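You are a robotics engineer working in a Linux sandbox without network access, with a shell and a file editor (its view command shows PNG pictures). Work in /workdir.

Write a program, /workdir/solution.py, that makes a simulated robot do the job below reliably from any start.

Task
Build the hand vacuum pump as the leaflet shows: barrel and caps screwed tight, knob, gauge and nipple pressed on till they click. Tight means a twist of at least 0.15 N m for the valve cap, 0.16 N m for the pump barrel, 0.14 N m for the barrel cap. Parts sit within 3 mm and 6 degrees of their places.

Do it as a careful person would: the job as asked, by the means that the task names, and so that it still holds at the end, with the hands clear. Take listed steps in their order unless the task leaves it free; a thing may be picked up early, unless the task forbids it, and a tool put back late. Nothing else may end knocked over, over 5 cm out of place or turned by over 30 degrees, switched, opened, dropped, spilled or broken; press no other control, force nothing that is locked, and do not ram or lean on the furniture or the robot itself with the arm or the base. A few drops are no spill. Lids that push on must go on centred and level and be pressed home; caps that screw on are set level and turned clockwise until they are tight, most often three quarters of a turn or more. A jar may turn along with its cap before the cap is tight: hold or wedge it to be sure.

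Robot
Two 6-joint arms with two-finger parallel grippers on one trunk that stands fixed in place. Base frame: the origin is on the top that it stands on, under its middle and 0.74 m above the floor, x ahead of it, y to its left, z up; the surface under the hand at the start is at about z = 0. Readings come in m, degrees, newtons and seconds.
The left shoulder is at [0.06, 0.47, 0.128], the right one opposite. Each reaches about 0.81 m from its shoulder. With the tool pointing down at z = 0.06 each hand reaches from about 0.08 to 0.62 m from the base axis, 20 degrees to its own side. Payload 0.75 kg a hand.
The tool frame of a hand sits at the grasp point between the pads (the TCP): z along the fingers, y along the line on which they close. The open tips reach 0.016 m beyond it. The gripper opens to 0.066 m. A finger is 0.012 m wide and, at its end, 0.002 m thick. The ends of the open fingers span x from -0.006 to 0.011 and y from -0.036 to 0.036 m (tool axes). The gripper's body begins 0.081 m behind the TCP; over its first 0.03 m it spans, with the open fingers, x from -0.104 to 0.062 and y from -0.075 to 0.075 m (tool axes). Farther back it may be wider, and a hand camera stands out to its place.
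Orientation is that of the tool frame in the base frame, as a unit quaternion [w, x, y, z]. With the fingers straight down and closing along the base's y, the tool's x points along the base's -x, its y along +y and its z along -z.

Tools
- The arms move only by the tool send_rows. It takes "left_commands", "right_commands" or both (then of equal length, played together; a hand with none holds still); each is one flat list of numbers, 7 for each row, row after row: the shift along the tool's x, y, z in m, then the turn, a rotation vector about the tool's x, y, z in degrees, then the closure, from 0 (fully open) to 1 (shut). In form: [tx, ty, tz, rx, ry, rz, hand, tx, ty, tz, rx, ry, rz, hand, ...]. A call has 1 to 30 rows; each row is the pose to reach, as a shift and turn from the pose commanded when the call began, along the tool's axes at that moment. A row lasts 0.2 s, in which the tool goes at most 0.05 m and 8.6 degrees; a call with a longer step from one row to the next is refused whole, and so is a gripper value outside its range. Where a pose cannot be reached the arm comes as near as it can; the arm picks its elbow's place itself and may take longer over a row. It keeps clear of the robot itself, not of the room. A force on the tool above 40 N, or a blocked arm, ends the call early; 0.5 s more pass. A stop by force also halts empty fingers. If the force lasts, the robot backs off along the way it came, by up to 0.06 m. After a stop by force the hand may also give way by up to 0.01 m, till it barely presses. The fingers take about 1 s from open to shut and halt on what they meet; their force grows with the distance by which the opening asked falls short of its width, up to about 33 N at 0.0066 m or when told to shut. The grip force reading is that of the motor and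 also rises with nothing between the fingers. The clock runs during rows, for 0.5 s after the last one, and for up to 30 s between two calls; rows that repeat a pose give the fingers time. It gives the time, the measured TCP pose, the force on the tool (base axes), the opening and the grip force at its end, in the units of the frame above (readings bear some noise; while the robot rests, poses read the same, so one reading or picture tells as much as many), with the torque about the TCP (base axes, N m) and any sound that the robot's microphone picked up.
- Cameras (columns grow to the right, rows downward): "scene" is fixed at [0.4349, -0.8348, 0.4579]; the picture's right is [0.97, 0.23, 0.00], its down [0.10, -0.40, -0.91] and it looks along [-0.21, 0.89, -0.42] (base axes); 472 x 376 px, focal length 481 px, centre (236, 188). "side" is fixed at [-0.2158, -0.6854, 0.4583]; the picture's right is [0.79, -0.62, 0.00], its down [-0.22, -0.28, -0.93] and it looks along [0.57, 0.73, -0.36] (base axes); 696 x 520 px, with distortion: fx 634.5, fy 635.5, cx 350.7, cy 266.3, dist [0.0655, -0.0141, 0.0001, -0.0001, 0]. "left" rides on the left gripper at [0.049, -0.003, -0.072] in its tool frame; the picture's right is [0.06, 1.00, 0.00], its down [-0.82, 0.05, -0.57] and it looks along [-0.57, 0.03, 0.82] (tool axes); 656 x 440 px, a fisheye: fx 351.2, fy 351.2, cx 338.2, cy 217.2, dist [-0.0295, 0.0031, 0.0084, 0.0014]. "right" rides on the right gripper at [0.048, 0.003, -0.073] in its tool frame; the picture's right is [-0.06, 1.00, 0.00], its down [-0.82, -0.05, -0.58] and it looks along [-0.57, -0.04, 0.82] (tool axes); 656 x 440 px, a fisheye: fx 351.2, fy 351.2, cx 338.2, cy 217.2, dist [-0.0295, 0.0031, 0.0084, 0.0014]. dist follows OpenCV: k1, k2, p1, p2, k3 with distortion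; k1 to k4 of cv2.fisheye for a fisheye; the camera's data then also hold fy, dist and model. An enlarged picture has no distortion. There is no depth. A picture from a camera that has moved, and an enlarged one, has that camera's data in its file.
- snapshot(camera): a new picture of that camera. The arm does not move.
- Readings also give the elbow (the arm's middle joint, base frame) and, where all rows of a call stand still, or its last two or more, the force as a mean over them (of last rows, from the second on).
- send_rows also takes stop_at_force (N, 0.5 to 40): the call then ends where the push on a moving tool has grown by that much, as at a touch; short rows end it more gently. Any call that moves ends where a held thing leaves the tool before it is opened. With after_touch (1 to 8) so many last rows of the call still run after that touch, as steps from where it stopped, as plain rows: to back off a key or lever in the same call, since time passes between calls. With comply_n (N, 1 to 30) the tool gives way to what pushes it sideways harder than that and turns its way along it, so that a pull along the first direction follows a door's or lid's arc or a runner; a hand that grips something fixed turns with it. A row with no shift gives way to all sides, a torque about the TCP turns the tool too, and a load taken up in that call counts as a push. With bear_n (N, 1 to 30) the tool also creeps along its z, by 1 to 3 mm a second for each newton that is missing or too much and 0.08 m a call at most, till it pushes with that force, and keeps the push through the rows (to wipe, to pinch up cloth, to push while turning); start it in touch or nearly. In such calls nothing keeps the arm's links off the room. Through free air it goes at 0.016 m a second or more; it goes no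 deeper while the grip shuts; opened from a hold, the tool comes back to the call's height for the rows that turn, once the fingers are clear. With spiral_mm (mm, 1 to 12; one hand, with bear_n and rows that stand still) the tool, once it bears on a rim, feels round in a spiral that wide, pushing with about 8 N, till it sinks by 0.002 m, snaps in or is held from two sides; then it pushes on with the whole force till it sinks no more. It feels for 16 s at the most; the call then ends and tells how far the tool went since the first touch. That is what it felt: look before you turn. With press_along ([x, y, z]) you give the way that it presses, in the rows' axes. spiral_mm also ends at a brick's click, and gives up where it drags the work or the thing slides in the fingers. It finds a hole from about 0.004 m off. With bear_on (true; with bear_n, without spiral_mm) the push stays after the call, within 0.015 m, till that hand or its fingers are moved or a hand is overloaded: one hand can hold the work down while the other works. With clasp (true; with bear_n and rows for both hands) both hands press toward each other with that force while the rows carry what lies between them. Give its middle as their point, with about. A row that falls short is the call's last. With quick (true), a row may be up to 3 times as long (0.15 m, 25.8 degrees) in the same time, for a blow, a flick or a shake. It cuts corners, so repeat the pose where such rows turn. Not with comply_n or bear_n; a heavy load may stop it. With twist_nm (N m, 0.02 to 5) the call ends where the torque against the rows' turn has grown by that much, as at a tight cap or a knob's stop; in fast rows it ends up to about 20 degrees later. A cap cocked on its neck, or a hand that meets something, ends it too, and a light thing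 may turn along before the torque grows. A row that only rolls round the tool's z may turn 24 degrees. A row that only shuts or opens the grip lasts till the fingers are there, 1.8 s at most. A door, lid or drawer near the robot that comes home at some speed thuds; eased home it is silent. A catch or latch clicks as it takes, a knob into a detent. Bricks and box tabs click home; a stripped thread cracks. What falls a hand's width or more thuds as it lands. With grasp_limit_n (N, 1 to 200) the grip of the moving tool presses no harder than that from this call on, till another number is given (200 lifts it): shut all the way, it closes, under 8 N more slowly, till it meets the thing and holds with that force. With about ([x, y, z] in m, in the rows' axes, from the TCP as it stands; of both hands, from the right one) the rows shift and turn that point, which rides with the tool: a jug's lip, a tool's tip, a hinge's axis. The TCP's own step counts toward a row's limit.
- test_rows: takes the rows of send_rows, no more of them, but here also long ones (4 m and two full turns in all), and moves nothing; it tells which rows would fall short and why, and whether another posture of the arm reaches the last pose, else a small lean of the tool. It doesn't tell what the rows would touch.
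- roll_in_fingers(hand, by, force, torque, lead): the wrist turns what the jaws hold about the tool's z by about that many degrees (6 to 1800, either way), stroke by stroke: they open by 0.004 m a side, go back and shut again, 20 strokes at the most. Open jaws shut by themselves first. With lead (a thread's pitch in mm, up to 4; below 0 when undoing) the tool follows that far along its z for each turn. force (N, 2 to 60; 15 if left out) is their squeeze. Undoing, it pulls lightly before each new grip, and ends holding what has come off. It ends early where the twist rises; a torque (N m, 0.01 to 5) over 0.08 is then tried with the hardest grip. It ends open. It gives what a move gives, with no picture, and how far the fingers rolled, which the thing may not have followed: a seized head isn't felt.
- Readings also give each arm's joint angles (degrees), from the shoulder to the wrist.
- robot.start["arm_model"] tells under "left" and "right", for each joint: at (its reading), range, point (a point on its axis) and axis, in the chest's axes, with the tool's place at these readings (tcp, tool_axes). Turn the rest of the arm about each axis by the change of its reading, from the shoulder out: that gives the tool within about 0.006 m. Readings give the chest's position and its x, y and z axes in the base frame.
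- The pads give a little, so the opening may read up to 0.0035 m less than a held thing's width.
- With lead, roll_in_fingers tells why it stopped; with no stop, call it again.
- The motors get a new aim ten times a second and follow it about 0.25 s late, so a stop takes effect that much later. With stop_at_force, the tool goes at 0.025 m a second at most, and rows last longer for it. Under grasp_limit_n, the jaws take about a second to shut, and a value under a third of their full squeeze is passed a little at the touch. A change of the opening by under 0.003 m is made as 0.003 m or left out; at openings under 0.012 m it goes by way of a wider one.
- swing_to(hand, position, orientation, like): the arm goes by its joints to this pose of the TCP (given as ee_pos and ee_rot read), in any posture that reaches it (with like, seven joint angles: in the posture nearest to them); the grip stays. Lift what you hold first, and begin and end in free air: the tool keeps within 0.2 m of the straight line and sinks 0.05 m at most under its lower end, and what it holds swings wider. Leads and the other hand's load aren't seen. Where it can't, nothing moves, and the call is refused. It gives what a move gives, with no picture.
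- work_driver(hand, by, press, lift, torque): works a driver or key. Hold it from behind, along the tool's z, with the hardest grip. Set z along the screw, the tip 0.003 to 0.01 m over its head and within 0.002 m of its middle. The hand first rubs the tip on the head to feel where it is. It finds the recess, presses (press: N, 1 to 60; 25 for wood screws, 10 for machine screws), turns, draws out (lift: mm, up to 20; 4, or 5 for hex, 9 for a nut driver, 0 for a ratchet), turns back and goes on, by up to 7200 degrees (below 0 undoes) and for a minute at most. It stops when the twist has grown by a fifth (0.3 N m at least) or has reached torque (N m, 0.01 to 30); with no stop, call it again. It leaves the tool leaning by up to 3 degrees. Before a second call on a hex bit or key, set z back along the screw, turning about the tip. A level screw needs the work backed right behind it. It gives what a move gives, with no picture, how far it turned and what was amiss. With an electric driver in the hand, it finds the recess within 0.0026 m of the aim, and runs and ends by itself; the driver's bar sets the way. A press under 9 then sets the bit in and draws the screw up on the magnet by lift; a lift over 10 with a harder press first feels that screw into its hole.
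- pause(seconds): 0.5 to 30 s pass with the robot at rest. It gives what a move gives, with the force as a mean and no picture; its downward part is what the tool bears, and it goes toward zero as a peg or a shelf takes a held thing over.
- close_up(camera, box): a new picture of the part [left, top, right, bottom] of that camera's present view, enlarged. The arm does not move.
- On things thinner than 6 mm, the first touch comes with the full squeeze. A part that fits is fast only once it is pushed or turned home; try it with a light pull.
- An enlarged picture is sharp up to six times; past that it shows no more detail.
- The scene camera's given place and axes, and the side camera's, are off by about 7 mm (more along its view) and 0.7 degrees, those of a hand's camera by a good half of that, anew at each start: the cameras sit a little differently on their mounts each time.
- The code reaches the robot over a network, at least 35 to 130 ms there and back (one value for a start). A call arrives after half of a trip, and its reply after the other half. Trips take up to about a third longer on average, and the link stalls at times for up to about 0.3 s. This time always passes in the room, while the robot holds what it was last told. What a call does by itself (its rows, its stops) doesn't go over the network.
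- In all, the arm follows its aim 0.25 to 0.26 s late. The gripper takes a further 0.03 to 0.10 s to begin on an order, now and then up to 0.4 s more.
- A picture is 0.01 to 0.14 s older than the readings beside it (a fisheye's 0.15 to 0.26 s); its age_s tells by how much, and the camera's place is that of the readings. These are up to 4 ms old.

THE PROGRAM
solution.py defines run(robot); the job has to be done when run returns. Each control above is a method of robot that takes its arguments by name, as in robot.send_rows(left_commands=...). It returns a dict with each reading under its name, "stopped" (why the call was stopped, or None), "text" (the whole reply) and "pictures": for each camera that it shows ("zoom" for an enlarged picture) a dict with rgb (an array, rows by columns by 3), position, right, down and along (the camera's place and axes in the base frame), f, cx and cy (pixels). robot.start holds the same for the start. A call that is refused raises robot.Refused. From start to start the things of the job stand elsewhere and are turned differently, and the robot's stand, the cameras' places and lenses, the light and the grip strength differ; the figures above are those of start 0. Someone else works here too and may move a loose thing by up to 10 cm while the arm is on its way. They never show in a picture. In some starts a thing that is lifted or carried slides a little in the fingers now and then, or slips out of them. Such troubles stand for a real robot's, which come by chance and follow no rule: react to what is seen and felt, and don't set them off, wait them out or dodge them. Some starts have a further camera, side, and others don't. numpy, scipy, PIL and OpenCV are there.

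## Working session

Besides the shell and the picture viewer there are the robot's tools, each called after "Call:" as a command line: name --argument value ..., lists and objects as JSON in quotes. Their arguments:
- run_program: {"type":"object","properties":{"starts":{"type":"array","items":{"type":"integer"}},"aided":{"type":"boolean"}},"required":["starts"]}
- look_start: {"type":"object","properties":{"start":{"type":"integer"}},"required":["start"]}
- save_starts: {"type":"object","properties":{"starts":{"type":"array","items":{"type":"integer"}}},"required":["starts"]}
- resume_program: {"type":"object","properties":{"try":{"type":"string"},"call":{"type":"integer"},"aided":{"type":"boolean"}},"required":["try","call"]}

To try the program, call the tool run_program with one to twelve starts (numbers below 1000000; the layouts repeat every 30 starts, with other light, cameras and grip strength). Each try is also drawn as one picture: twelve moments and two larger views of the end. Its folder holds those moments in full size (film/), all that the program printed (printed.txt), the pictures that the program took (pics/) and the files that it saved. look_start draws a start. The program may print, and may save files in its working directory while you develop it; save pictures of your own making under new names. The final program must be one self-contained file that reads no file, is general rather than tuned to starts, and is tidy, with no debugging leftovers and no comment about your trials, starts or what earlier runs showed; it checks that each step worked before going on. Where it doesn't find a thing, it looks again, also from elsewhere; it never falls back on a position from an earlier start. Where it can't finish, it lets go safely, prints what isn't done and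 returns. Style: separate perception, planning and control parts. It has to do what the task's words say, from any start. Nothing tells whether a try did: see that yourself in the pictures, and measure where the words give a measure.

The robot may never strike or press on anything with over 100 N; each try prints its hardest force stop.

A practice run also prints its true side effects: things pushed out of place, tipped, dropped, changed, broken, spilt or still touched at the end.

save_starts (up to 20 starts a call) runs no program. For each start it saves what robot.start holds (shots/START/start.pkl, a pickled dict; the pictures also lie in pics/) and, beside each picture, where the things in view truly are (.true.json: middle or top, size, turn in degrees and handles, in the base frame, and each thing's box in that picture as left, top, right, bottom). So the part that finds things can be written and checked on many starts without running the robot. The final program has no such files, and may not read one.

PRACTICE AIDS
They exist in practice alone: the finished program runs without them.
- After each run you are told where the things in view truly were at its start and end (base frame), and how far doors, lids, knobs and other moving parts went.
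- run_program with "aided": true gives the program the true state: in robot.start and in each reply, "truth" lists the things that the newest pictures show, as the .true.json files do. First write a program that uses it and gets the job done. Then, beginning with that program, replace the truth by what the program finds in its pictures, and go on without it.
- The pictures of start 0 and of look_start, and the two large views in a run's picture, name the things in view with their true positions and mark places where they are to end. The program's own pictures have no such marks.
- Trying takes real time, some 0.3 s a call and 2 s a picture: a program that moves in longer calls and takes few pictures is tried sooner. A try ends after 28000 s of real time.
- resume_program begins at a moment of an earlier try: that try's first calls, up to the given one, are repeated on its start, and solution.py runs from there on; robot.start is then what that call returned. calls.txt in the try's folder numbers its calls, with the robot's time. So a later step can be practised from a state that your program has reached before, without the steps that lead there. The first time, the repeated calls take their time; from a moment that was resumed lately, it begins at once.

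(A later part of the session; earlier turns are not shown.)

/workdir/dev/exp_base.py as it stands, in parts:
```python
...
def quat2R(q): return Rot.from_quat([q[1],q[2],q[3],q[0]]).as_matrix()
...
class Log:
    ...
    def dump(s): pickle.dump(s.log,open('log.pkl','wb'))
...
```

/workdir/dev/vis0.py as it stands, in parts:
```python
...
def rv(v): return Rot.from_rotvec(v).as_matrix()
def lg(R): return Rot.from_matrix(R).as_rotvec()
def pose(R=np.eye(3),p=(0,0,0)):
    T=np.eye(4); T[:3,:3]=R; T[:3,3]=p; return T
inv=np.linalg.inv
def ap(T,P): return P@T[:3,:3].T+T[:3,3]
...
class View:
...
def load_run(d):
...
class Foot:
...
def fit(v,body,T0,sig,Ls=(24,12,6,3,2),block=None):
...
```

```bash
cd /workdir; cat > dev/c1.py <<'E'
import sys; sys.path.insert(0,'dev')
from vis0 import *; from kin import Kin,J6
from exp_base import quat2R
from scipy.optimize import least_squares
np.set_printoptions(precision=2,suppress=True,linewidth=200,floatmode='fixed',sign=' ')
W=pose(rv([0,0,np.radians(-7)]),[0.344,-0.006,0])
g={'H': 18, 'fil': 5.0, 'px': 68.1, 'py': 23.0, 'ring': 21., 'pr': 11.46, 'ph': 13.5, 'pi': 8.9, 'cy': 19.0, 'cr': 16.42, 'ch': 15.65, 'ci': 13.24, 'sx': 38.85, 'sy': -36.92, 'hex': 8.88, 'hexh': 6.25, 'sr': 4.0, 'sh': 17.7, 'cham': 0.9, 'low': 3, 'W': 58.8, 'pc': 1.2, 'ic': 0}
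F=Foot(g); D={'left':[],'right':[]}
for run in('005','006','008'):
    L,V=load_run(f'runs/{run}_start10')
    for x in V:
        if x['i']==0 or x['cam'] not in D or x['tag'] in('fingers','partsR','partsL'): continue
        s=x['cam']; v=View(x['pic']); T,info=fit(v,F,inv(v.T)@W,[.015]*3+[.06]*3,(48,32,24,12,6,3,3))
        j=x['i']
        while s+'_ee_pos' not in L[j][2]: j-=1
        r=L[j][2]; tool=pose(quat2R(r[s+'_ee_rot']),r[s+'_ee_pos']); K=Kin(L[0][2],s); q=np.radians(r[s+'_joint angles'])[J6]
        qc=K.ik(r['cmd'][1],r['cmd'][2],q) if run!='x' and np.linalg.norm(r['cmd'][1]-tool[:3,3])<.016 else q
        D[s].append(dict(read=v.T,true=W@inv(T),q=q,tool=tool,tag=x['tag'],dq=qc-q,n=info['a'].sum(),K=K))
pickle.dump(D,open('dev/kin_data.pkl','wb'))
for s in D:
  for d in D[s]:
    E=d['true']@inv(d['read'])
    print(s[0],d['tag'][:4],int(d['n']),np.degrees(d['q']).round().astype(int).tolist(),(ap(E,d['tool'][:3,3])-d['tool'][:3,3])*1000,np.degrees(lg(E[:3,:3])),np.degrees(d['dq'])[[0,1,2]])
E
python3 dev/c1.py
```

```text
l view 737 [62, 33, 48, 0, 100, 62] [-2.26  0.97  1.84] [-0.78  0.72  3.50] [ 0.43 -1.14  1.51]
l view 731 [62, 33, 63, 0, 85, 62] [-1.82  1.48  2.02] [-0.81  0.74  3.88] [ 0.33 -1.58  2.19]
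l view 726 [60, 33, 64, 0, 84, 15] [-1.09  0.86  2.96] [-0.57  1.15  3.94] [-0.51 -1.36  0.81]
l view 663 [58, 35, 59, 0, 86, -32] [-0.49  1.08  2.38] [-0.97  1.45  3.77] [-0.56 -0.06 -0.00]
l view 575 [57, 36, 64, 0, 80, -33] [-0.32  1.65  2.46] [-1.03  1.46  3.97] [-0.46  0.05  0.49]
l view 601 [52, 27, 86, 20, 50, -49] [ 1.59  2.97  2.68] [-1.13  2.70  3.70] [-0.22 -1.56  0.74]
l view 737 [60, 32, 68, 0, 81, -75] [-0.27  0.58  1.95] [-0.69  1.75  3.94] [ 0.10 -0.32  0.09]
l view 709 [62, 32, 68, 0, 80, 62] [-1.77  1.81  2.06] [-0.84  0.76  4.05] [ 0.33 -0.62  0.54]
l view 570 [62, 32, 68, 0, 80, 122] [-2.43  0.77  1.99] [-0.29  0.61  3.91] [ 0.33 -0.64  0.46]
l view 676 [70, 28, 77, 0, 76, 70] [-2.26  1.44  1.89] [-0.64  0.83  4.17] [ 0.22 -1.73  0.90]
l view 742 [71, 13, 100, -1, 69, 42] [-3.28  2.69  4.92] [-0.35  1.31  4.13] [ 0.36 -1.41  0.76]
r view 653 [61, 43, 29, 0, 108, 61] [-1.76  4.97  2.11] [ 1.98  1.00  0.76] [-0.24  0.49 -0.32]
r view 625 [61, 39, 53, 0, 89, 60] [-1.80  4.96  1.78] [ 2.05  0.89  0.07] [-0.24 -0.55 -0.15]
r view 638 [59, 41, 48, 0, 91, 14] [-5.26  3.90  2.14] [ 1.63  1.34  0.22] [-0.36  0.72 -0.77]
r view 581 [58, 37, 56, 0, 87, -33] [-7.25  0.26  2.44] [ 1.42  1.36 -0.08] [-0.29 -0.63 -0.22]
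r view 504 [58, 37, 62, 0, 80, -33] [-7.28 -0.25  2.44] [ 1.49  1.32 -0.30] [-0.29  0.51 -0.18]
r view 446 [51, 24, 89, 21, 49, -50] [-4.89 -1.91  4.41] [ 1.35  0.60 -1.31] [-0.37 -0.94  0.20]
r view 581 [60, 55, 27, -11, 115, -32] [-6.90  0.38  0.25] [ 1.40  1.61  0.37] [ 0.23 -0.73  1.93]
r view 637 [59, 43, 47, 0, 91, -76] [-5.79 -3.72  2.75] [ 0.83  1.23  0.00] [-0.25 -0.92  0.09]
r view 505 [59, 42, 47, 0, 91, -121] [-0.96 -5.23  1.65] [ 1.09  1.47  0.18] [-0.16 -0.63 -0.38]
r view 606 [59, 42, 47, 0, 91, -32] [-7.32  0.29  2.50] [ 1.42  1.34  0.04] [-0.16 -0.50 -0.15]
r view 495 [59, 42, 47, 0, 92, 88] [ 1.57  4.35  2.23] [ 2.00  1.07  0.10] [-0.17 -0.50  0.25]
r view 657 [59, 42, 47, 0, 91, 148] [ 4.12  0.00  1.99] [ 1.56  0.88  0.24] [-0.17 -0.52  0.10]
r view 641 [59, 42, 55, 0, 82, 148] [ 4.34 -0.30  1.95] [ 1.34  0.88 -0.16] [-0.17  0.36  0.16]
r view 678 [65, 37, 66, 0, 78, 66] [-2.05  4.53  1.61] [ 1.90  1.19 -0.25] [ 0.30 -0.77  0.05]
r view 608 [76, 32, 80, -33, 65, 89] [-3.29  2.10 -1.66] [ 0.93  1.50 -0.00] [ 0.27 -0.77 -0.01]
r view 694 [56, 48, 38, 21, 107, 60] [-0.26  5.67  3.35] [ 2.13  0.96 -0.29] [-0.16  0.16  0.22]
r view 751 [59, 22, 78, 11, 64, 56] [-0.88  4.05  5.42] [ 1.74  0.85 -0.44] [ 0.30 -0.49 -0.20]
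r view 748 [66, 54, 17, -8, 122, 63] [-1.10  5.80 -0.63] [ 2.20  1.28  0.94] [  -553.93   8742.22 -17259.41]
r top 631 [60, 47, 37, 0, 96, -30] [-6.77  0.37  2.27] [ 1.26  1.60  0.34] [-0.29  1.09 -1.84]
r side 508 [40, 15, 112, 54, 39, -90] [-3.16 -4.00  4.82] [ 0.87 -0.04 -2.44] [-0.00 -1.33  0.79]
r rep0 457 [59, 42, 53, 0, 84, -32] [-6.96 -0.58  2.45] [ 1.51  1.37 -0.17] [-0.06  0.11  1.16]
r rep0 470 [59, 42, 54, 0, 84, -32] [-6.54 -0.11  3.18] [ 1.62  1.41 -0.18] [-0.06  0.11  0.26]
r rep0 469 [59, 42, 54, 0, 84, -32] [-6.99 -0.19  2.27] [ 1.49  1.39 -0.20] [-0.06  0.11  0.76]
r rep0 440 [59, 42, 55, 0, 83, -32] [-6.61 -0.03  2.56] [ 1.41  1.36 -0.29] [-0.06  0.11 -0.24]
r rep0 465 [59, 42, 54, 0, 83, -32] [-6.91 -0.14  2.30] [ 1.51  1.35 -0.23] [-0.06  0.11  0.16]
r rep1 456 [59, 42, 54, 0, 83, -31] [-6.96 -0.11  2.19] [ 1.48  1.32 -0.25] [-0.36  0.11  0.26]
r rep1 457 [59, 42, 54, 0, 83, -32] [-6.80 -0.17  2.19] [ 1.49  1.39 -0.25] [-0.26  0.11  0.26]
r rep1 469 [59, 42, 54, 0, 84, -31] [-6.86 -0.44  2.31] [ 1.55  1.39 -0.19] [-0.36  0.11  0.56]
r rep1 471 [59, 42, 53, 0, 84, -31] [-6.79 -0.39  2.26] [ 1.54  1.45 -0.13] [-0.36  0.11  0.96]
r rep1 463 [59, 42, 54, 0, 83, -31] [-6.79 -0.32  2.29] [ 1.59  1.40 -0.20] [-0.36  0.11  0.36]
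r rep2 463 [58, 42, 54, 0, 84, -32] [-6.86  0.07  2.36] [ 1.42  1.36 -0.27] [ 0.24  0.21  0.46]
r rep2 465 [58, 42, 54, 0, 84, -32] [-6.94  0.06  2.29] [ 1.44  1.34 -0.28] [ 0.24  0.21  0.46]
r rep2 478 [58, 42, 53, 0, 84, -32] [-7.10 -0.20  2.48] [ 1.47  1.30 -0.24] [ 0.34  0.21  0.96]
r rep2 471 [58, 42, 54, 0, 84, -32] [-6.80 -0.11  2.35] [ 1.50  1.31 -0.22] [ 0.34  0.21  0.56]
r rep2 448 [58, 42, 55, 0, 83, -32] [-6.83 -0.02  2.26] [ 1.37  1.29 -0.31] [ 0.24  0.21 -0.24]
r foot 549 [94, 31, 91, -49, 70, 117] [-2.60 -1.10 -4.40] [-0.12  1.56 -0.11] [ 0.29  0.38  0.06]
r foot 618 [64, 32, 74, 0, 75, 64] [-1.63  4.51  1.60] [ 1.86  1.18 -0.34] [-0.35  0.81 -0.93]
r foot 468 [57, 34, 68, 0, 78, -33] [-7.42 -1.34  2.44] [ 1.76  1.31 -0.38] [-0.26  0.60 -0.92]
```

```bash
cd /workdir; ls; ls dev; ls runs; cat dev/exp_base.py; cat dev/kin.py
```

```text
dev
pics
runs
shots
solution.py
start0
a1.py
a2.py
a3.py
b1.py
b2.py
b3.py
b4.py
b5.py
b6.py
b7.py
b8.py
b9.py
c1.py
e1.py
e2.py
e3.py
e4.py
exp_base.py
foot_views.pkl
footg.pkl
img
kin.py
kin_data.pkl
montage.py
truth.py
vis0.py
003_start0
004_start0
004_start10
005_start10
006_start10
007_start10
008_start10
import numpy as np, cv2, pickle, time, traceback
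from scipy.spatial.transform import Rotation as Rot
DOWN=np.diag([-1.,1,-1])
def quat2R(q): return Rot.from_quat([q[1],q[2],q[3],q[0]]).as_matrix()
def rv(v): return Rot.from_rotvec(v).as_matrix()
def lg(R): return Rot.from_matrix(R).as_rotvec()
def ori(yaw=0,pitch=0,roll=0):
    return rv([0,0,np.radians(yaw)])@rv([0,np.radians(-pitch),0])@rv([np.radians(roll),0,0])@DOWN
class Log:
    def __init__(s,robot):
        s.r=robot; s.start=robot.start; s.Refused=robot.Refused; s.log=[('start',{},s.strip(robot.start),None)]; s.last=robot.start; s.tag=None
    def strip(s,r):
        o={k:v for k,v in r.items() if k!='pictures'}
        o['pictures']={c:{k:v for k,v in p.items() if k!='rgb'} for c,p in r.get('pictures',{}).items()}
        return o
    def __getattr__(s,n):
        f=getattr(s.r,n)
        def g(**k):
            t=time.time(); r=f(**k); o=s.strip(r); o['real']=time.time()-t; s.log.append((n,k,o,s.tag))
            if 'left_ee_pos' in r: s.last=r
            return r
        return g
    def dump(s): pickle.dump(s.log,open('log.pkl','wb'))
class A:
    def __init__(s,robot,side):
        s.r=robot; s.s=side; s.p,s.R=s.read(); s.g=0.
    def read(s): return np.array(s.r.last[s.s+'_ee_pos']),quat2R(s.r.last[s.s+'_ee_rot'])
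    def go(s,p=None,R=None,g=None,step=0.03,hold=1,**k):
        p=s.p if p is None else np.array(p,float); R=s.R if R is None else R
        if g is not None: s.g=g
        d=s.R.T@(p-s.p); w=np.degrees(lg(s.R.T@R))
        n=int(max(1,np.ceil(np.linalg.norm(d)/step),np.ceil(np.linalg.norm(w)/8)))
        rows=[[*(d*f),*(w*f),s.g] for f in list(np.arange(1,n+1)/n)+[1]*hold][:30]
        r=s.r.send_rows(**{s.s+'_commands':[float(x) for row in rows for x in row]},**k)
        s.p,s.R=p,R; s.r.log[-1][2]['cmd']=(s.s,p.copy(),R.copy())
        return r
def run(robot):
    L=Log(robot)
    try: main(L)
    finally: L.dump()
import numpy as np
from scipy.spatial.transform import Rotation as Rot
def rv(v): return Rot.from_rotvec(v).as_matrix()
def lg(R): return Rot.from_matrix(R).as_rotvec()
J6=[0,1,3,4,5,6]
class Kin:
    def __init__(s,start,side):
        m=start['arm_model'][side]; c=np.array(start['chest position'])
        s.at=np.radians(m['at'])[J6]; s.pt=np.array(m['point'])[J6]+c; ax=np.array(m['axis'])[J6]; s.ax=ax/np.linalg.norm(ax,axis=1)[:,None]
        s.tcp=np.array(m['tcp'])+c; U,_,V=np.linalg.svd(np.array(m['tool_axes']).T); s.R0=U@V
    def fk(s,q):
        R=np.eye(3); t=np.zeros(3); A=[];P=[]
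        for i in range(6):
            A.append(R@s.ax[i]); P.append(R@s.pt[i]+t)
            Q=rv(s.ax[i]*(q[i]-s.at[i])); t=t+R@(s.pt[i]-Q@s.pt[i]); R=R@Q
        p=R@s.tcp+t; A=np.array(A);P=np.array(P)
        return p,R@s.R0,np.vstack([np.cross(A,p-P).T,A.T]),A,P
    def ik(s,p,R,q):
        q=q.copy()
        for i in range(20):
            pp,RR,J,_,_=s.fk(q); e=np.r_[p-pp,lg(R@RR.T)]
            q+=np.linalg.solve(J,e)
            if abs(e).max()<1e-8: break
        return q
```

```bash
cd /workdir; cat dev/vis0.py; cat dev/truth.py; cat dev/b4.py
```

```text
import numpy as np, cv2, json, pickle, glob
from scipy.spatial.transform import Rotation as Rot
def rv(v): return Rot.from_rotvec(v).as_matrix()
def lg(R): return Rot.from_matrix(R).as_rotvec()
def pose(R=np.eye(3),p=(0,0,0)):
    T=np.eye(4); T[:3,:3]=R; T[:3,3]=p; return T
inv=np.linalg.inv
def ap(T,P): return P@T[:3,:3].T+T[:3,3]
def orth(R):
    U,_,V=np.linalg.svd(R); return U@V
def unit(v): return v/np.maximum(np.linalg.norm(v,axis=-1,keepdims=True),1e-12)
class View:
    def __init__(s,pic):
        s.rgb=pic['rgb'].astype(np.float32); s.h,s.w=s.rgb.shape[:2]; s.lin=(s.rgb/255)**GAM*255
        s.T=pose(orth(np.array([pic['right'],pic['down'],pic['along']]).T),pic['position'])
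        s.f=np.array([pic['f'],pic.get('fy',pic['f'])]); s.c=np.array([pic['cx'],pic['cy']])-0.5*HALF
        s.k=np.array(pic['dist']) if pic.get('model')=='fisheye' else None
    def project(s,P):
        if s.k is None: return P[...,:2]/np.maximum(P[...,2:],1e-4)*s.f+s.c
        r=np.maximum(np.hypot(P[...,0],P[...,1]),1e-9); t=np.minimum(np.arctan2(r,P[...,2]),1.4); t2=t*t
        d=t*(1+t2*(s.k[0]+t2*(s.k[1]+t2*(s.k[2]+t2*s.k[3]))))
        return P[...,:2]*(d/r)[...,None]*s.f+s.c
    def rays(s,uv):
        m=(np.asarray(uv,float)-s.c)/s.f
        if s.k is None: return unit(np.concatenate([m,np.ones_like(m[...,:1])],-1))
        d=np.maximum(np.linalg.norm(m,axis=-1),1e-9); t=d.copy()
        for _ in range(8):
            t2=t*t; t=d/(1+t2*(s.k[0]+t2*(s.k[1]+t2*(s.k[2]+t2*s.k[3]))))
        return np.concatenate([m*(np.sin(t)/d)[...,None],np.cos(t)[...,None]],-1)
    def sample(s,uv,img=None):
        img=s.rgb if img is None else img
        sh=uv.shape[:-1]; m=uv.reshape(-1,sh[-1],2).astype(np.float32)
        o=cv2.remap(img,m,None,cv2.INTER_LINEAR,borderMode=cv2.BORDER_REPLICATE)
        return o.reshape(*sh,*img.shape[2:])
    def inside(s,uv,m=2): return (uv[...,0]>m)&(uv[...,1]>m)&(uv[...,0]<s.w-1-m)&(uv[...,1]<s.h-1-m)
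HALF=1; GAM=2.2
def load_run(d):
    L=pickle.load(open(d+'/log.pkl','rb')); out=[]; files={c:sorted(glob.glob(f'{d}/pics/*_{c}.png')) for c in('left','right','scene','side','zoom')}
    for i,(n,k,r,tag) in enumerate(L):
        for c,p in r['pictures'].items():
            f=files[c].pop(0)
            im=cv2.imread(f)
            if im is None: continue
            out.append(dict(i=i,cam=c,tag=tag,pic=dict(p,rgb=im[:,:,::-1].copy()),reply=r,args=k))
    return L,out
def ortho(v,Tco,xr,yr,z,res):
    X,Y=np.meshgrid(np.arange(xr[0],xr[1],res),np.arange(yr[1],yr[0],-res))
    uv=v.project(ap(Tco,np.stack([X,Y,X*0+z],-1)))
    return v.sample(uv)*v.inside(uv,0)[...,None]

cv2.setLogLevel(0)
def edges(P,Tn,O,tag):
    return dict(P=P,T=Tn,O=O,tag=np.full(len(P),tag,dtype=object))
def join(es):
    es=[e for e in es if len(e['P'])]
    if not es: return dict(P=np.zeros((0,3)),T=np.zeros((0,3)),O=np.zeros((0,3)),tag=np.zeros(0,object))
    return {k:np.concatenate([e[k] for e in es]) for k in es[0]}
def pick(e,m): return {k:v[m] for k,v in e.items()}
def circle(r,z,tag,step=0.0015,c=(0,0),sign=1):
    a=np.linspace(0,2*np.pi,max(16,int(2*np.pi*r/step)),endpoint=False); u=np.stack([np.cos(a),np.sin(a),0*a],1)
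    return edges(u*r+[c[0],c[1],z],np.cross([0,0,1],u),u*sign,tag)
def line(a,b,out,tag,step=0.0015):
    a,b=np.array(a,float),np.array(b,float); n=max(1,int(np.linalg.norm(b-a)/step)); f=(np.arange(n)+.5)[:,None]/n
    return edges(a+f*(b-a),np.tile(unit(b-a),(n,1)),np.tile(out,(n,1)).astype(float),tag)
class Lathe:
    """profile: (r, z, material of the band above), bottom to top"""
    def __init__(s,profile,marks=(),at=(0,0,0)):
        s.r=np.array([p[0] for p in profile])/1000; s.z=np.array([p[1] for p in profile])/1000; s.mat=[p[2] for p in profile]
        s.marks=marks; s.at=np.array(at,float)
    def hides(s,P,eye,margin=-0.0002):
        P=P-s.at; D=eye-s.at-P
        k=np.diff(s.z)>1e-6; z0,z1=s.z[:-1][k]-margin,s.z[1:][k]+margin
        b=(np.diff(s.r)[k]/np.diff(s.z)[k]); a=s.r[:-1][k]+margin-b*s.z[:-1][k]
        dz=np.where(abs(D[:,2:])<1e-9,1e-9,D[:,2:]); ta,tb=(z0-P[:,2:])/dz,(z1-P[:,2:])/dz
        t0,t1=np.clip(np.minimum(ta,tb),0,1),np.clip(np.maximum(ta,tb),0,1)
        r0=a+b*P[:,2:]; dr=b*dz
        A=(D[:,:2]**2).sum(1)[:,None]-dr**2; B=(P[:,:2]*D[:,:2]).sum(1)[:,None]-r0*dr; C=(P[:,:2]**2).sum(1)[:,None]-r0**2
        tm=np.clip(-B/np.where(abs(A)<1e-12,1e-12,A),t0,t1)
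        f=np.min([A*t*t+2*B*t+C for t in(t0,t1,tm)],0)
        return ((f<0)&(t1>t0)).any(1)
    def outline(s,eye,step=0.001):
        e=eye-s.at; out=[]; rho=np.hypot(*e[:2]); az=np.arctan2(e[1],e[0])
        N=np.vstack([[0,-1],unit(np.stack([np.diff(s.z),-np.diff(s.r)],1)),[0,1]])
        for i,(r,z) in enumerate(zip(s.r,s.z)):
            c=circle(r,z,None,step); u=c['O']; d=e-c['P']; dr=(d*u).sum(1)
            f0,f1=N[i,0]*dr+N[i,1]*d[:,2]>0,N[i+1,0]*dr+N[i+1,1]*d[:,2]>0
            n=N[i]+N[i+1]; c['O']=u*n[0]+[0,0,n[1]]
            c['tag'][:]=np.where(f1,s.mat[i],s.mat[max(i-1,0)])
            if N[i,0]*N[i+1,1]-N[i,1]*N[i+1,0]>0: out.append(pick(c,f0!=f1))
            if i+1<len(s.r) and N[i+1,0]>1e-3:
                nr,nz=N[i+1]; q=(r-nz*(e[2]-z)/nr)/max(rho,1e-9)
                if abs(q)<1:
                    for sg in(1,-1):
                        a=az+sg*np.arccos(q); u=np.array([np.cos(a),np.sin(a),0])
                        out.append(line(u*r+[0,0,z],u*s.r[i+1]+[0,0,s.z[i+1]],u*nr+[0,0,nz],s.mat[i],step))
        for r,z,tag in s.marks: out.append(circle(abs(r)/1000,z/1000,tag,step,sign=np.sign(r)))
        o=join(out); o['P']=o['P']+s.at
        return pick(o,~s.hides(o['P'],eye))
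G0=dict(H=18.,fil=3.,px=69.,py=24.,ring=21.,pr=11.5,ph=12.,pi=8.,cy=24.,cr=16.5,ch=16.,ci=12.5,sx=40.,sy=-36.,hex=9.8,hexh=6.,sr=4.,sh=18.,cham=1.,low=2.,W=59.,pc=1.2,ic=1.)
class Foot:
    def __init__(s,g):
        s.g=g; H=g['H']; c=g['cham']
        boss=lambda r,h,ri,x,y,t:Lathe([(r,0,'b'+t),(r,h-c,'b'+t),(r-c,h,'b'+t)],[(-ri,h-g['ic'],'bore'+t)],np.array([x,y,H])/1000)
        s.solids=[boss(g['pr'],g['ph'],g['pi'],sx*g['px'],g['py'],'p') for sx in(-1,1)]+[boss(g['cr'],g['ch'],g['ci'],0,g['cy'],'c')]
        s.solids+=[Lathe([(g['sr'],g['hexh'],'pin'),(g['sr'],g['sh']-g['pc'],'pin'),(g['sr']-g['pc'],g['sh'],'pin')],[],np.array([sx*g['sx'],g['sy'],H])/1000) for sx in(-1,1)]
    def outline(s,eye):
        g={k:v/1000 for k,v in s.g.items()}; H=g['H']; f=g['fil']; out=[]
        for u,hw,hl in(([1,0,0],.098,.059),([-1,0,0],.098,.059),([0,1,0],g['W'],.098),([0,-1,0],g['W'],.098)):
            u=np.array(u,float); t=np.cross([0,0,1],u); top=eye@u<hw
            z=H-f if top else f+g['low']; d=np.array([eye@u-(hw-f),eye[2]-z]); a=np.arctan2(d[1],d[0])-np.arccos(f/np.hypot(*d))
            n=u*np.cos(a)+[0,0,np.sin(a)]; m=u*(hw-f)+[0,0,z]+n*f
            out.append(line(m-t*(hl-.006),m+t*(hl-.006),n,'green' if top else 'greenlow',0.002))
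        out+=[circle(g['ring'],H,'red',c=(-g['px'],g['py'])),circle(g['ring'],H,'blue',c=(g['px'],g['py']))]
        for sx in(-1,1):
            c=np.array([sx*g['sx'],g['sy'],H+g['hexh']])
            for k in range(6):
                a=np.radians(60*k); n=np.array([np.cos(a),np.sin(a),0]); t=np.cross([0,0,1],n); m=c+n*g['hex']*.866
                if (eye-m)@n>0: m=m-[0,0,g['hexh']]
                out.append(line(m-t*g['hex']*.4,m+t*g['hex']*.4,n,'hex'))
        out+=[b.outline(eye) for b in s.solids]
        o=join(out)
        return pick(o,~np.any([b.hides(o['P'],eye) for b in s.solids],0))
def normals(v,T,e):
    P=ap(T,e['P']); uv=v.project(P); R=T[:3,:3]
    t=unit(v.project(P+1e-4*e['T']@R.T)-uv); n=np.stack([t[:,1],-t[:,0]],1)
    n*=np.sign(((v.project(P+1e-4*e['O']@R.T)-uv)*n).sum(1)+1e-12)[:,None]
    g=np.stack([((v.project(P+1e-5*R[:,k])-uv)*n).sum(1)/1e-5 for k in range(3)],1)
    return uv,n,np.hstack([g,np.cross(e['P'],g)]),P[:,2]>0.01
def ramp(x,a,b): return np.clip((x-a)/(b-a),0,1)
def material(tag,c):
    r,g,b=np.moveaxis(c,-1,0); s=r+g+b+24
    if tag.startswith('green'): return ramp((g-r)/s,-0.03,0.0)*ramp((g-b)/s,-0.04,0)
    if tag=='red': return ramp((r-2*g+b)/s,0.08,0.16)*ramp((r-b)/s,0.05,0.1)
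    if tag=='blue': return ramp((b-g)/s,0.02,0.06)*ramp((b-r)/s,0.02,0.06)
    if tag in('bp','bc','pin','hex'): return ramp((g-b)/s,0.12,0.2)*ramp((r-g)/s,-0.03,0.02)
    return None
def measure(v,uv,n,tag,L):
    s=np.arange(-L-3,L+3.01,0.5); t=np.stack([-n[:,1],n[:,0]],1)
    pts=uv[:,None]+s[None,:,None]*n[:,None]
    c=sum(v.sample(pts+k*t[:,None]) for k in(-1,0,1))/3
    ci,co=c[:,2:-10],c[:,10:-2]; cl=sum(v.sample(pts+k*t[:,None],v.lin) for k in(-1,0,1))/3; gl=np.linalg.norm(cl[:,8:-4]-cl[:,4:-8],axis=2)
    g=np.linalg.norm(c[:,8:-4]-c[:,4:-8],axis=2); s=s[6:-6]
    w=g/(g+8+0.1*(ci+co).mean(2))
    for k in set(tag):
        m=tag==k; a=material(k,ci[m])
        if a is not None: w[m]*=a*(1-0.9*material(k,co[m]))
    g=gl; pk=(g[:,1:-1]>=g[:,:-2])&(g[:,1:-1]>g[:,2:])
    off=s[1:-1]+0.25*(g[:,:-2]-g[:,2:])/np.minimum(g[:,:-2]-2*g[:,1:-1]+g[:,2:],-1e-6)
    w=w[:,1:-1]*pk*(co[:,1:-1].max(2)>SKIPDARK)
    return np.where(pk,off,0),w**2
SKIPDARK=0
def fit(v,body,T0,sig,Ls=(24,12,6,3,2),block=None):
    T=T0.copy(); I0=np.diag(1/np.array(sig)**2) if np.ndim(sig)==1 else sig
    for L in Ls:
        e=body.outline(inv(T)[:3,3]); uv,n,J,ok=normals(v,T,e); ok&=v.inside(uv,4)
        if block is not None: ok&=~block(ap(T,e['P']),uv)
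        e,uv,n,J=pick(e,ok),uv[ok],n[ok],J[ok]
        if len(uv)<5: return T,None
        off,w=measure(v,uv,n,e['tag'],L)
        D=inv(T0)@T; x0=np.r_[D[:3,3],lg(D[:3,:3])]; x=np.zeros(6)
        for sg in np.geomspace(L/2,L/4,5):
            k=w*np.exp(-.5*((off-(J@x)[:,None])/sg)**2); tot=k.sum(1); d=(k*off).sum(1)/(tot+1e-9); a=tot/(tot+0.05)
            W=a/(2*sg)**2; Hs=J.T@(J*W[:,None])+I0; x=np.linalg.solve(Hs,J.T@(W*d)-I0@x0)
        T=T@pose(rv(x[3:]),x[:3])
    return T,dict(e=e,uv=uv,n=n,J=J,res=d-J@x,d=d,a=a,H=Hs,pix=uv+n*d[:,None])
def draw(v,infos,scale=2):
    im=cv2.resize(np.clip(v.rgb,0,255).astype(np.uint8)[:,:,::-1],None,fx=scale,fy=scale,interpolation=cv2.INTER_CUBIC).copy()
    for info in infos:
        if info is None: continue
        for p,a in zip(info['uv'],info['a']):
            cv2.circle(im,tuple(np.round((p+.5)*scale-.5).astype(int).tolist()),1,(0,255,0) if a>.5 else (255,0,255),-1)
    return im
import json,glob,numpy as np
def things(i):
    out={}
    for f in glob.glob(f'/workdir/shots/{i}/pics/*.true.json'):
        for t in json.load(open(f))['things']:
            out[(t['name'],tuple(t['centre']))]=t
    return list(out.values())
if __name__=='__main__':
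    import collections
    D=collections.defaultdict(list)
    for i in range(30):
        T=things(i)
        for t in T: D[t['name']].append(t['centre']+[t.get('yaw',0),t.get('tilt',0)]+t.get('size',[0,0,0]))
        print(i,[(t['name'][-8:],t['centre'][:2],t.get('yaw')) for t in sorted(T,key=lambda t:t['name']) if t['name'] in('pump foot','valve cap','hand pump leaflet')])
    for k,v in D.items():
        v=np.array(v); print(k,len(v),v.min(0),v.max(0))
import sys; sys.path.insert(0,'dev')
from vis0 import *
from scipy.spatial import cKDTree
V=load_run('runs/008_start10')[1]
Z=[x for x in V if x['cam']=='zoom']
POS=dict(spring=(0.27,-0.182),piston=(0.446,-0.182),barrel=(0.446,-0.278),bcap=(0.358,-0.278),knob=(0.358,-0.182),gauge=(0.27,-0.278),filter=(0.267,0.214),inlet=(0.355,0.213),outlet=(0.443,0.212),cap=(0.356,0.309),nipple=(0.444,0.308))
def LL(pr,marks=()): return Lathe([(r,z,'any') for r,z in pr],[(r,z,'any') for r,z in marks])
M=dict(
 inlet=(dict(r=7.4,h=25.6,rb=6.2,zb=1.5,rt=5.9,zt=23.8,o1=12,o2=14),lambda g:LL([(g['rb'],0),(g['r'],g['zb']),(g['r'],g['zt']),(g['rt'],g['h'])],[(g['r']+.2,g['o1']),(g['r']+.2,g['o2'])]),'h',[24,29,25,30,27]),
 cap=(dict(r=15.8,h=29.4,r2=15.2,z2=23.5,zt=27,rt=12.5),lambda g:LL([(g['r'],0),(g['r'],g['z2']),(g['r2'],g['z2']+.1),(g['r2'],g['zt']),(g['rt'],g['h'])]),'h',[26,31]),
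 nipple=(dict(r=11,z1=17.5,z2=21.5,rs=3.5,rb=4.3,rt=3.3,h=35),lambda g:LL([(g['r'],0),(g['r'],g['z1']),(g['rs'],g['z2']),(g['rb'],g['z2']+1.5),(g['rb'],g['h']-4),(g['rt'],g['h'])]),'h',[27,32]),
 knob=(dict(rs=11.8,z1=13.5,r=19.8,z2=17.5,z3=27,rt=13.5,h=34.3),lambda g:LL([(g['rs']-.6,0),(g['rs'],.6),(g['rs'],g['z1']),(g['r'],g['z2']),(g['r'],g['z3']),(g['rt'],g['h'])]),'h',[12,21]),
 gauge=(dict(rs=11,z1=15,r=20,z2=16.3,z3=27.8,rt=18.3,h=29.2),lambda g:LL([(g['rs']-.6,0),(g['rs'],.6),(g['rs'],g['z1']),(g['r']-1.3,g['z1']),(g['r'],g['z2']),(g['r'],g['z3']),(g['rt'],g['h'])],[(g['rt'],g['h'])]),'r',[16,22]),
 piston=(dict(r=16.3,z1=14,rr=5.8,z2=60,rt=4.4,h=73.3,o1=5,o2=8.5),lambda g:LL([(g['r']-1,0),(g['r'],1),(g['r'],g['z1']),(g['rr'],g['z1']),(g['rr'],g['z2']),(g['rt'],g['z2']),(g['rt'],g['h']-1.2),(g['rt']-1,g['h'])],[(g['r']+.1,g['o1']),(g['r']+.1,g['o2']),(g['rr'],g['z1'])]),'h',[11,18]),
 barrel=(dict(rc=23.3,z1=18,r=20.6,h=90.2,ri=16.8),lambda g:LL([(g['rc'],0),(g['rc'],g['z1']),(g['r'],g['z1']),(g['r'],g['h']-.8),(g['r']-.8,g['h'])],[(g['ri'],g['h']-.8),(g['r'],g['z1'])]),'h',[14,19]),
 bcap=(dict(r=25.8,z1=13,r2=25.3,h=19.8,ri=6.5),lambda g:LL([(g['r'],0),(g['r'],g['z1']),(g['r2'],g['z1']+.1),(g['r2'],g['h']-1),(g['r2']-1,g['h'])],[(g['ri'],g['h']-1.2)]),'r',[15,20]),
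 filter=(dict(r=11.8,rb=10,zb=1.5,zt=22,rt=8,h=25.6),lambda g:LL([(g['rb'],0),(g['r'],g['zb']),(g['r'],g['zt']),(g['rt'],g['h'])],[(g['rt'],g['h'])]),'r',[23,28]),
)
def coarse(v,body,T,R=120):
    e=body.outline(inv(T)[:3,3]); uv,n,J,ok=normals(v,T,e); k=max(1,len(uv)//150); uv,n=uv[::k],n[::k]
    b=cv2.GaussianBlur(v.rgb,(0,0),4); gx,gy=cv2.Sobel(b,-1,1,0)/8,cv2.Sobel(b,-1,0,1)/8
    s=np.arange(-R,R+1,4); S=np.stack(np.meshgrid(s,s),-1).reshape(-1,1,2); p=uv+S
    g=np.linalg.norm(v.sample(p,gx)*n[:,:1]+v.sample(p,gy)*n[:,1:],axis=2); o=np.linalg.norm(v.sample(p,gy)*n[:,:1]-v.sample(p,gx)*n[:,1:],axis=2)
    sc=(np.maximum(g-o,0)/(g+o+1)*v.inside(p)).mean(1); d=S[sc.argmax(),0]
    c=T[:3,3]; r=v.rays(v.project(c)+d); T=T.copy(); T[:3,3]=r*np.linalg.norm(c); return T
def refine(out,g,names,make,Ls,sig):
    S=np.zeros((len(names),len(names))); b=np.zeros(len(names)); new=[]; tot=[]
    for v,T in out:
        T,info=fit(v,make(g),T,sig,Ls); new.append((v,T))
        eye=inv(T)[:3,3]; D=[]
        for k in names:
            e2=make(dict(g,**{k:g[k]+0.02})).outline(eye); i=cKDTree(e2['P']).query(info['e']['P'])[1]
            ok=np.linalg.norm(e2['P'][i]-info['e']['P'],axis=1)<0.0008
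            D.append(np.clip(((v.project(ap(T,e2['P'][i]))-info['uv'])*info['n']).sum(1)/0.02*ok,-40,40))
        D=np.array(D).T; J=info['J']; w=info['a']; r=info['res']
        Q=np.linalg.solve(J.T@(J*w[:,None])+np.diag(1/np.array(sig)**2),J.T@(D*w[:,None])); Dp=D-J@Q
        S+=Dp.T@(Dp*w[:,None]); b+=Dp.T@(w*r); tot.append([w.mean(),np.sqrt(np.average(r**2,weights=w))])
    d=np.linalg.solve(S+np.eye(len(b))*100,b)
    return new,dict(g,**{k:round(float(g[k]+dd),2) for k,dd in zip(names,d)}),np.round(tot,2).tolist()
if __name__=='__main__':
  ims=[]
  for n,(g,make,anchor,idx) in M.items():
    out=[]
    for i in idx:
        v=View(Z[i]['pic']); T=inv(v.T)@pose(p=(*POS['outlet' if i in(25,30) else n],0.004)); out.append((v,coarse(v,make(g),T,220)))
    sig=[.01]*3+[.02]*3
    out=[(v,fit(v,make(g),T,sig,(32,20,12))[0]) for v,T in out]
    for Ls in[(16,12),(12,8),(8,6),(6,4),(4,4),(4,3)]:
        out,g,tot=refine(out,g,[k for k in g if k!=anchor],make,Ls,sig)
    print(n,g,tot)
    for v,T in out[:2]:
        info=fit(v,make(g),T,sig,(3,))[1]; im=cv2.resize(v.rgb.astype(np.uint8)[:,:,::-1],(300,300),interpolation=cv2.INTER_AREA)
        for p,a in zip(info['uv'],info['a']): cv2.circle(im,tuple((p*300/656).astype(int).tolist()),1,(0,255,0) if a>.5 else (255,0,255),-1)
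        ims.append(im[::-1,::-1])
  cv2.imwrite('dev/img/a.png',np.vstack([np.hstack(ims[k*6:k*6+6]) for k in range(3)]))
```

```bash
cd /workdir; ls start0/pics runs/008_start10 runs/005_start10/pics | head -80; cat dev/c1.py; cat dev/e4.py
```

```text
runs/005_start10/pics:
000_left.json
000_left.png
000_right.json
000_right.png
000_scene.json
000_scene.png
000_side.json
000_side.png
073_right.json
073_right.png
075_right.json
075_right.png
078_right.json
078_right.png
080_right.json
080_right.png
082_right.json
082_right.png
085_right.json
085_right.png
087_right.json
087_right.png
089_right.json
089_right.png
092_right.json
092_right.png
094_right.json
094_right.png
097_right.json
097_right.png
099_right.json
099_right.png
101_right.json
101_right.png
104_right.json
104_right.png
106_right.json
106_right.png
108_right.json
108_right.png
111_right.json
111_right.png
113_right.json
113_right.png
117_right.json
117_right.png
119_right.json
119_right.png
121_right.json
121_right.png
123_right.json
123_right.png
126_right.json
126_right.png

runs/008_start10:
calls.txt
film
film.png
log.pkl
pics
printed.txt
solution.py

start0/pics:
000_left.json
000_left.png
000_right.json
000_right.png
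000_scene.json
000_scene.png
000_side.json
000_side.png
import sys; sys.path.insert(0,'dev')
from vis0 import *; from kin import Kin,J6
from exp_base import quat2R
from scipy.optimize import least_squares
np.set_printoptions(precision=2,suppress=True,linewidth=200,floatmode='fixed',sign=' ')
W=pose(rv([0,0,np.radians(-7)]),[0.344,-0.006,0])
g={'H': 18, 'fil': 5.0, 'px': 68.1, 'py': 23.0, 'ring': 21., 'pr': 11.46, 'ph': 13.5, 'pi': 8.9, 'cy': 19.0, 'cr': 16.42, 'ch': 15.65, 'ci': 13.24, 'sx': 38.85, 'sy': -36.92, 'hex': 8.88, 'hexh': 6.25, 'sr': 4.0, 'sh': 17.7, 'cham': 0.9, 'low': 3, 'W': 58.8, 'pc': 1.2, 'ic': 0}
F=Foot(g); D={'left':[],'right':[]}
for run in('005','006','008'):
    L,V=load_run(f'runs/{run}_start10')
    for x in V:
        if x['i']==0 or x['cam'] not in D or x['tag'] in('fingers','partsR','partsL'): continue
        s=x['cam']; v=View(x['pic']); T,info=fit(v,F,inv(v.T)@W,[.015]*3+[.06]*3,(48,32,24,12,6,3,3))
        j=x['i']
        while s+'_ee_pos' not in L[j][2]: j-=1
        r=L[j][2]; tool=pose(quat2R(r[s+'_ee_rot']),r[s+'_ee_pos']); K=Kin(L[0][2],s); q=np.radians(r[s+'_joint angles'])[J6]
        qc=K.ik(r['cmd'][1],r['cmd'][2],q) if run!='x' and np.linalg.norm(r['cmd'][1]-tool[:3,3])<.016 else q
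        D[s].append(dict(read=v.T,true=W@inv(T),q=q,tool=tool,tag=x['tag'],dq=qc-q,n=info['a'].sum(),K=K))
pickle.dump(D,open('dev/kin_data.pkl','wb'))
for s in D:
  for d in D[s]:
    E=d['true']@inv(d['read'])
    print(s[0],d['tag'][:4],int(d['n']),np.degrees(d['q']).round().astype(int).tolist(),(ap(E,d['tool'][:3,3])-d['tool'][:3,3])*1000,np.degrees(lg(E[:3,:3])),np.degrees(d['dq'])[[0,1,2]])
def zoom(r,cam,p,u,v,h):
    try: return r.close_up(camera=cam,box=[int(max(0,u-h)),int(max(0,v-h)),int(min(655,u+h)),int(min(439,v+h))])
    except r.Refused as e: print(e)
def px(p,P):
    d=np.array(P)-p['position']; x,y,z=d@p['right'],d@p['down'],d@p['along']
    rr=np.hypot(x,y); th=np.arctan2(rr,z); s=th*(1-0.0295*th*th)/rr
    return p['cx']+p['f']*x*s,p['cy']+p['f']*y*s,p['f']/np.linalg.norm(d)
def main(r):
    a=A(r,'right'); l=A(r,'left')
    F=np.array([0.344,-0.006,0])
    def look(arm,p,o,pts,tag):
        r.tag=tag
        arm.go(p,ori(*o),hold=2); pic=r.snapshot(camera=arm.s)['pictures'][arm.s]
        for P,rad in pts:
            u,v,k=px(pic,P); zoom(r,arm.s,pic,u,v,rad*k)
    Rf=rv([0,0,np.radians(-7)])
    f=lambda x,y,z:F+Rf@[x,y,z]

    a.go([0.3,-0.05,0.2],ori(0)); 
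    FP=[(f(0,0.019,0.025),0.028),(f(-0.039,-0.036,0.025),0.022),(f(0.039,-0.036,0.025),0.022),(f(-0.068,0.023,0.022),0.028),(f(0.068,0.023,0.022),0.028)]
    a.go([0.2,-0.05,0.2],ori(0))
    look(a,[0.17,-0.01,0.05],(0,45,0),FP[1:2]+FP[3:4]+[(f(-0.09,-0.05,0.01),0.025)],'foot')
    a.go([0.17,-0.05,0.15]); a.go([0.25,-0.05,0.15],ori(0))
    look(a,[0.28,-0.02,0.07],(0,0,0),FP[0:4],'foot')
    look(a,[0.34,-0.04,0.08],(90,0,0),FP[0:3],'foot')
    a.go([0.3,-0.1,0.2],ori(0))
    B=dict(spring=(0.27,-0.182,0.025,0.034),piston=(0.446,-0.182,0.041,0.05),barrel=(0.446,-0.278,0.049,0.062),bcap=(0.358,-0.278,0.014,0.036),knob=(0.358,-0.182,0.021,0.032),gauge=(0.27,-0.278,0.019,0.032))
    S=lambda *n:[(B[k][:3],B[k][3]) for k in n]
    a.go([0.15,-0.12,0.2],ori(0))
    look(a,[0.2,-0.10,0.05],(-35,45,0),S('spring','piston','knob','gauge'),'partsR')
    a.go([0.2,-0.1,0.2]); a.go([0.25,-0.36,0.2],ori(0))
    look(a,[0.30,-0.39,0.07],(45,40,0),S('barrel','bcap','gauge'),'partsR')
    a.go([0.3,-0.39,0.2]); a.go([0.3,-0.25,0.2],ori(0))
    look(a,[0.30,-0.23,0.15],(0,0,0),S(*B),'partsR')
    a.go([0.3,-0.25,0.25])
    B=dict(filter=(0.267,0.214,0.017,0.024),inlet=(0.355,0.213,0.017,0.02),outlet=(0.443,0.212,0.017,0.02),cap=(0.356,0.309,0.019,0.028),nipple=(0.444,0.308,0.021,0.026))
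    l.go([0.2,0.12,0.2],ori(0))
    look(l,[0.25,0.12,0.05],(40,45,0),S(*B),'partsL')
    l.go([0.25,0.12,0.2]); l.go([0.3,0.26,0.2],ori(0))
    look(l,[0.32,0.26,0.12],(0,0,0),S(*B),'partsL')
```

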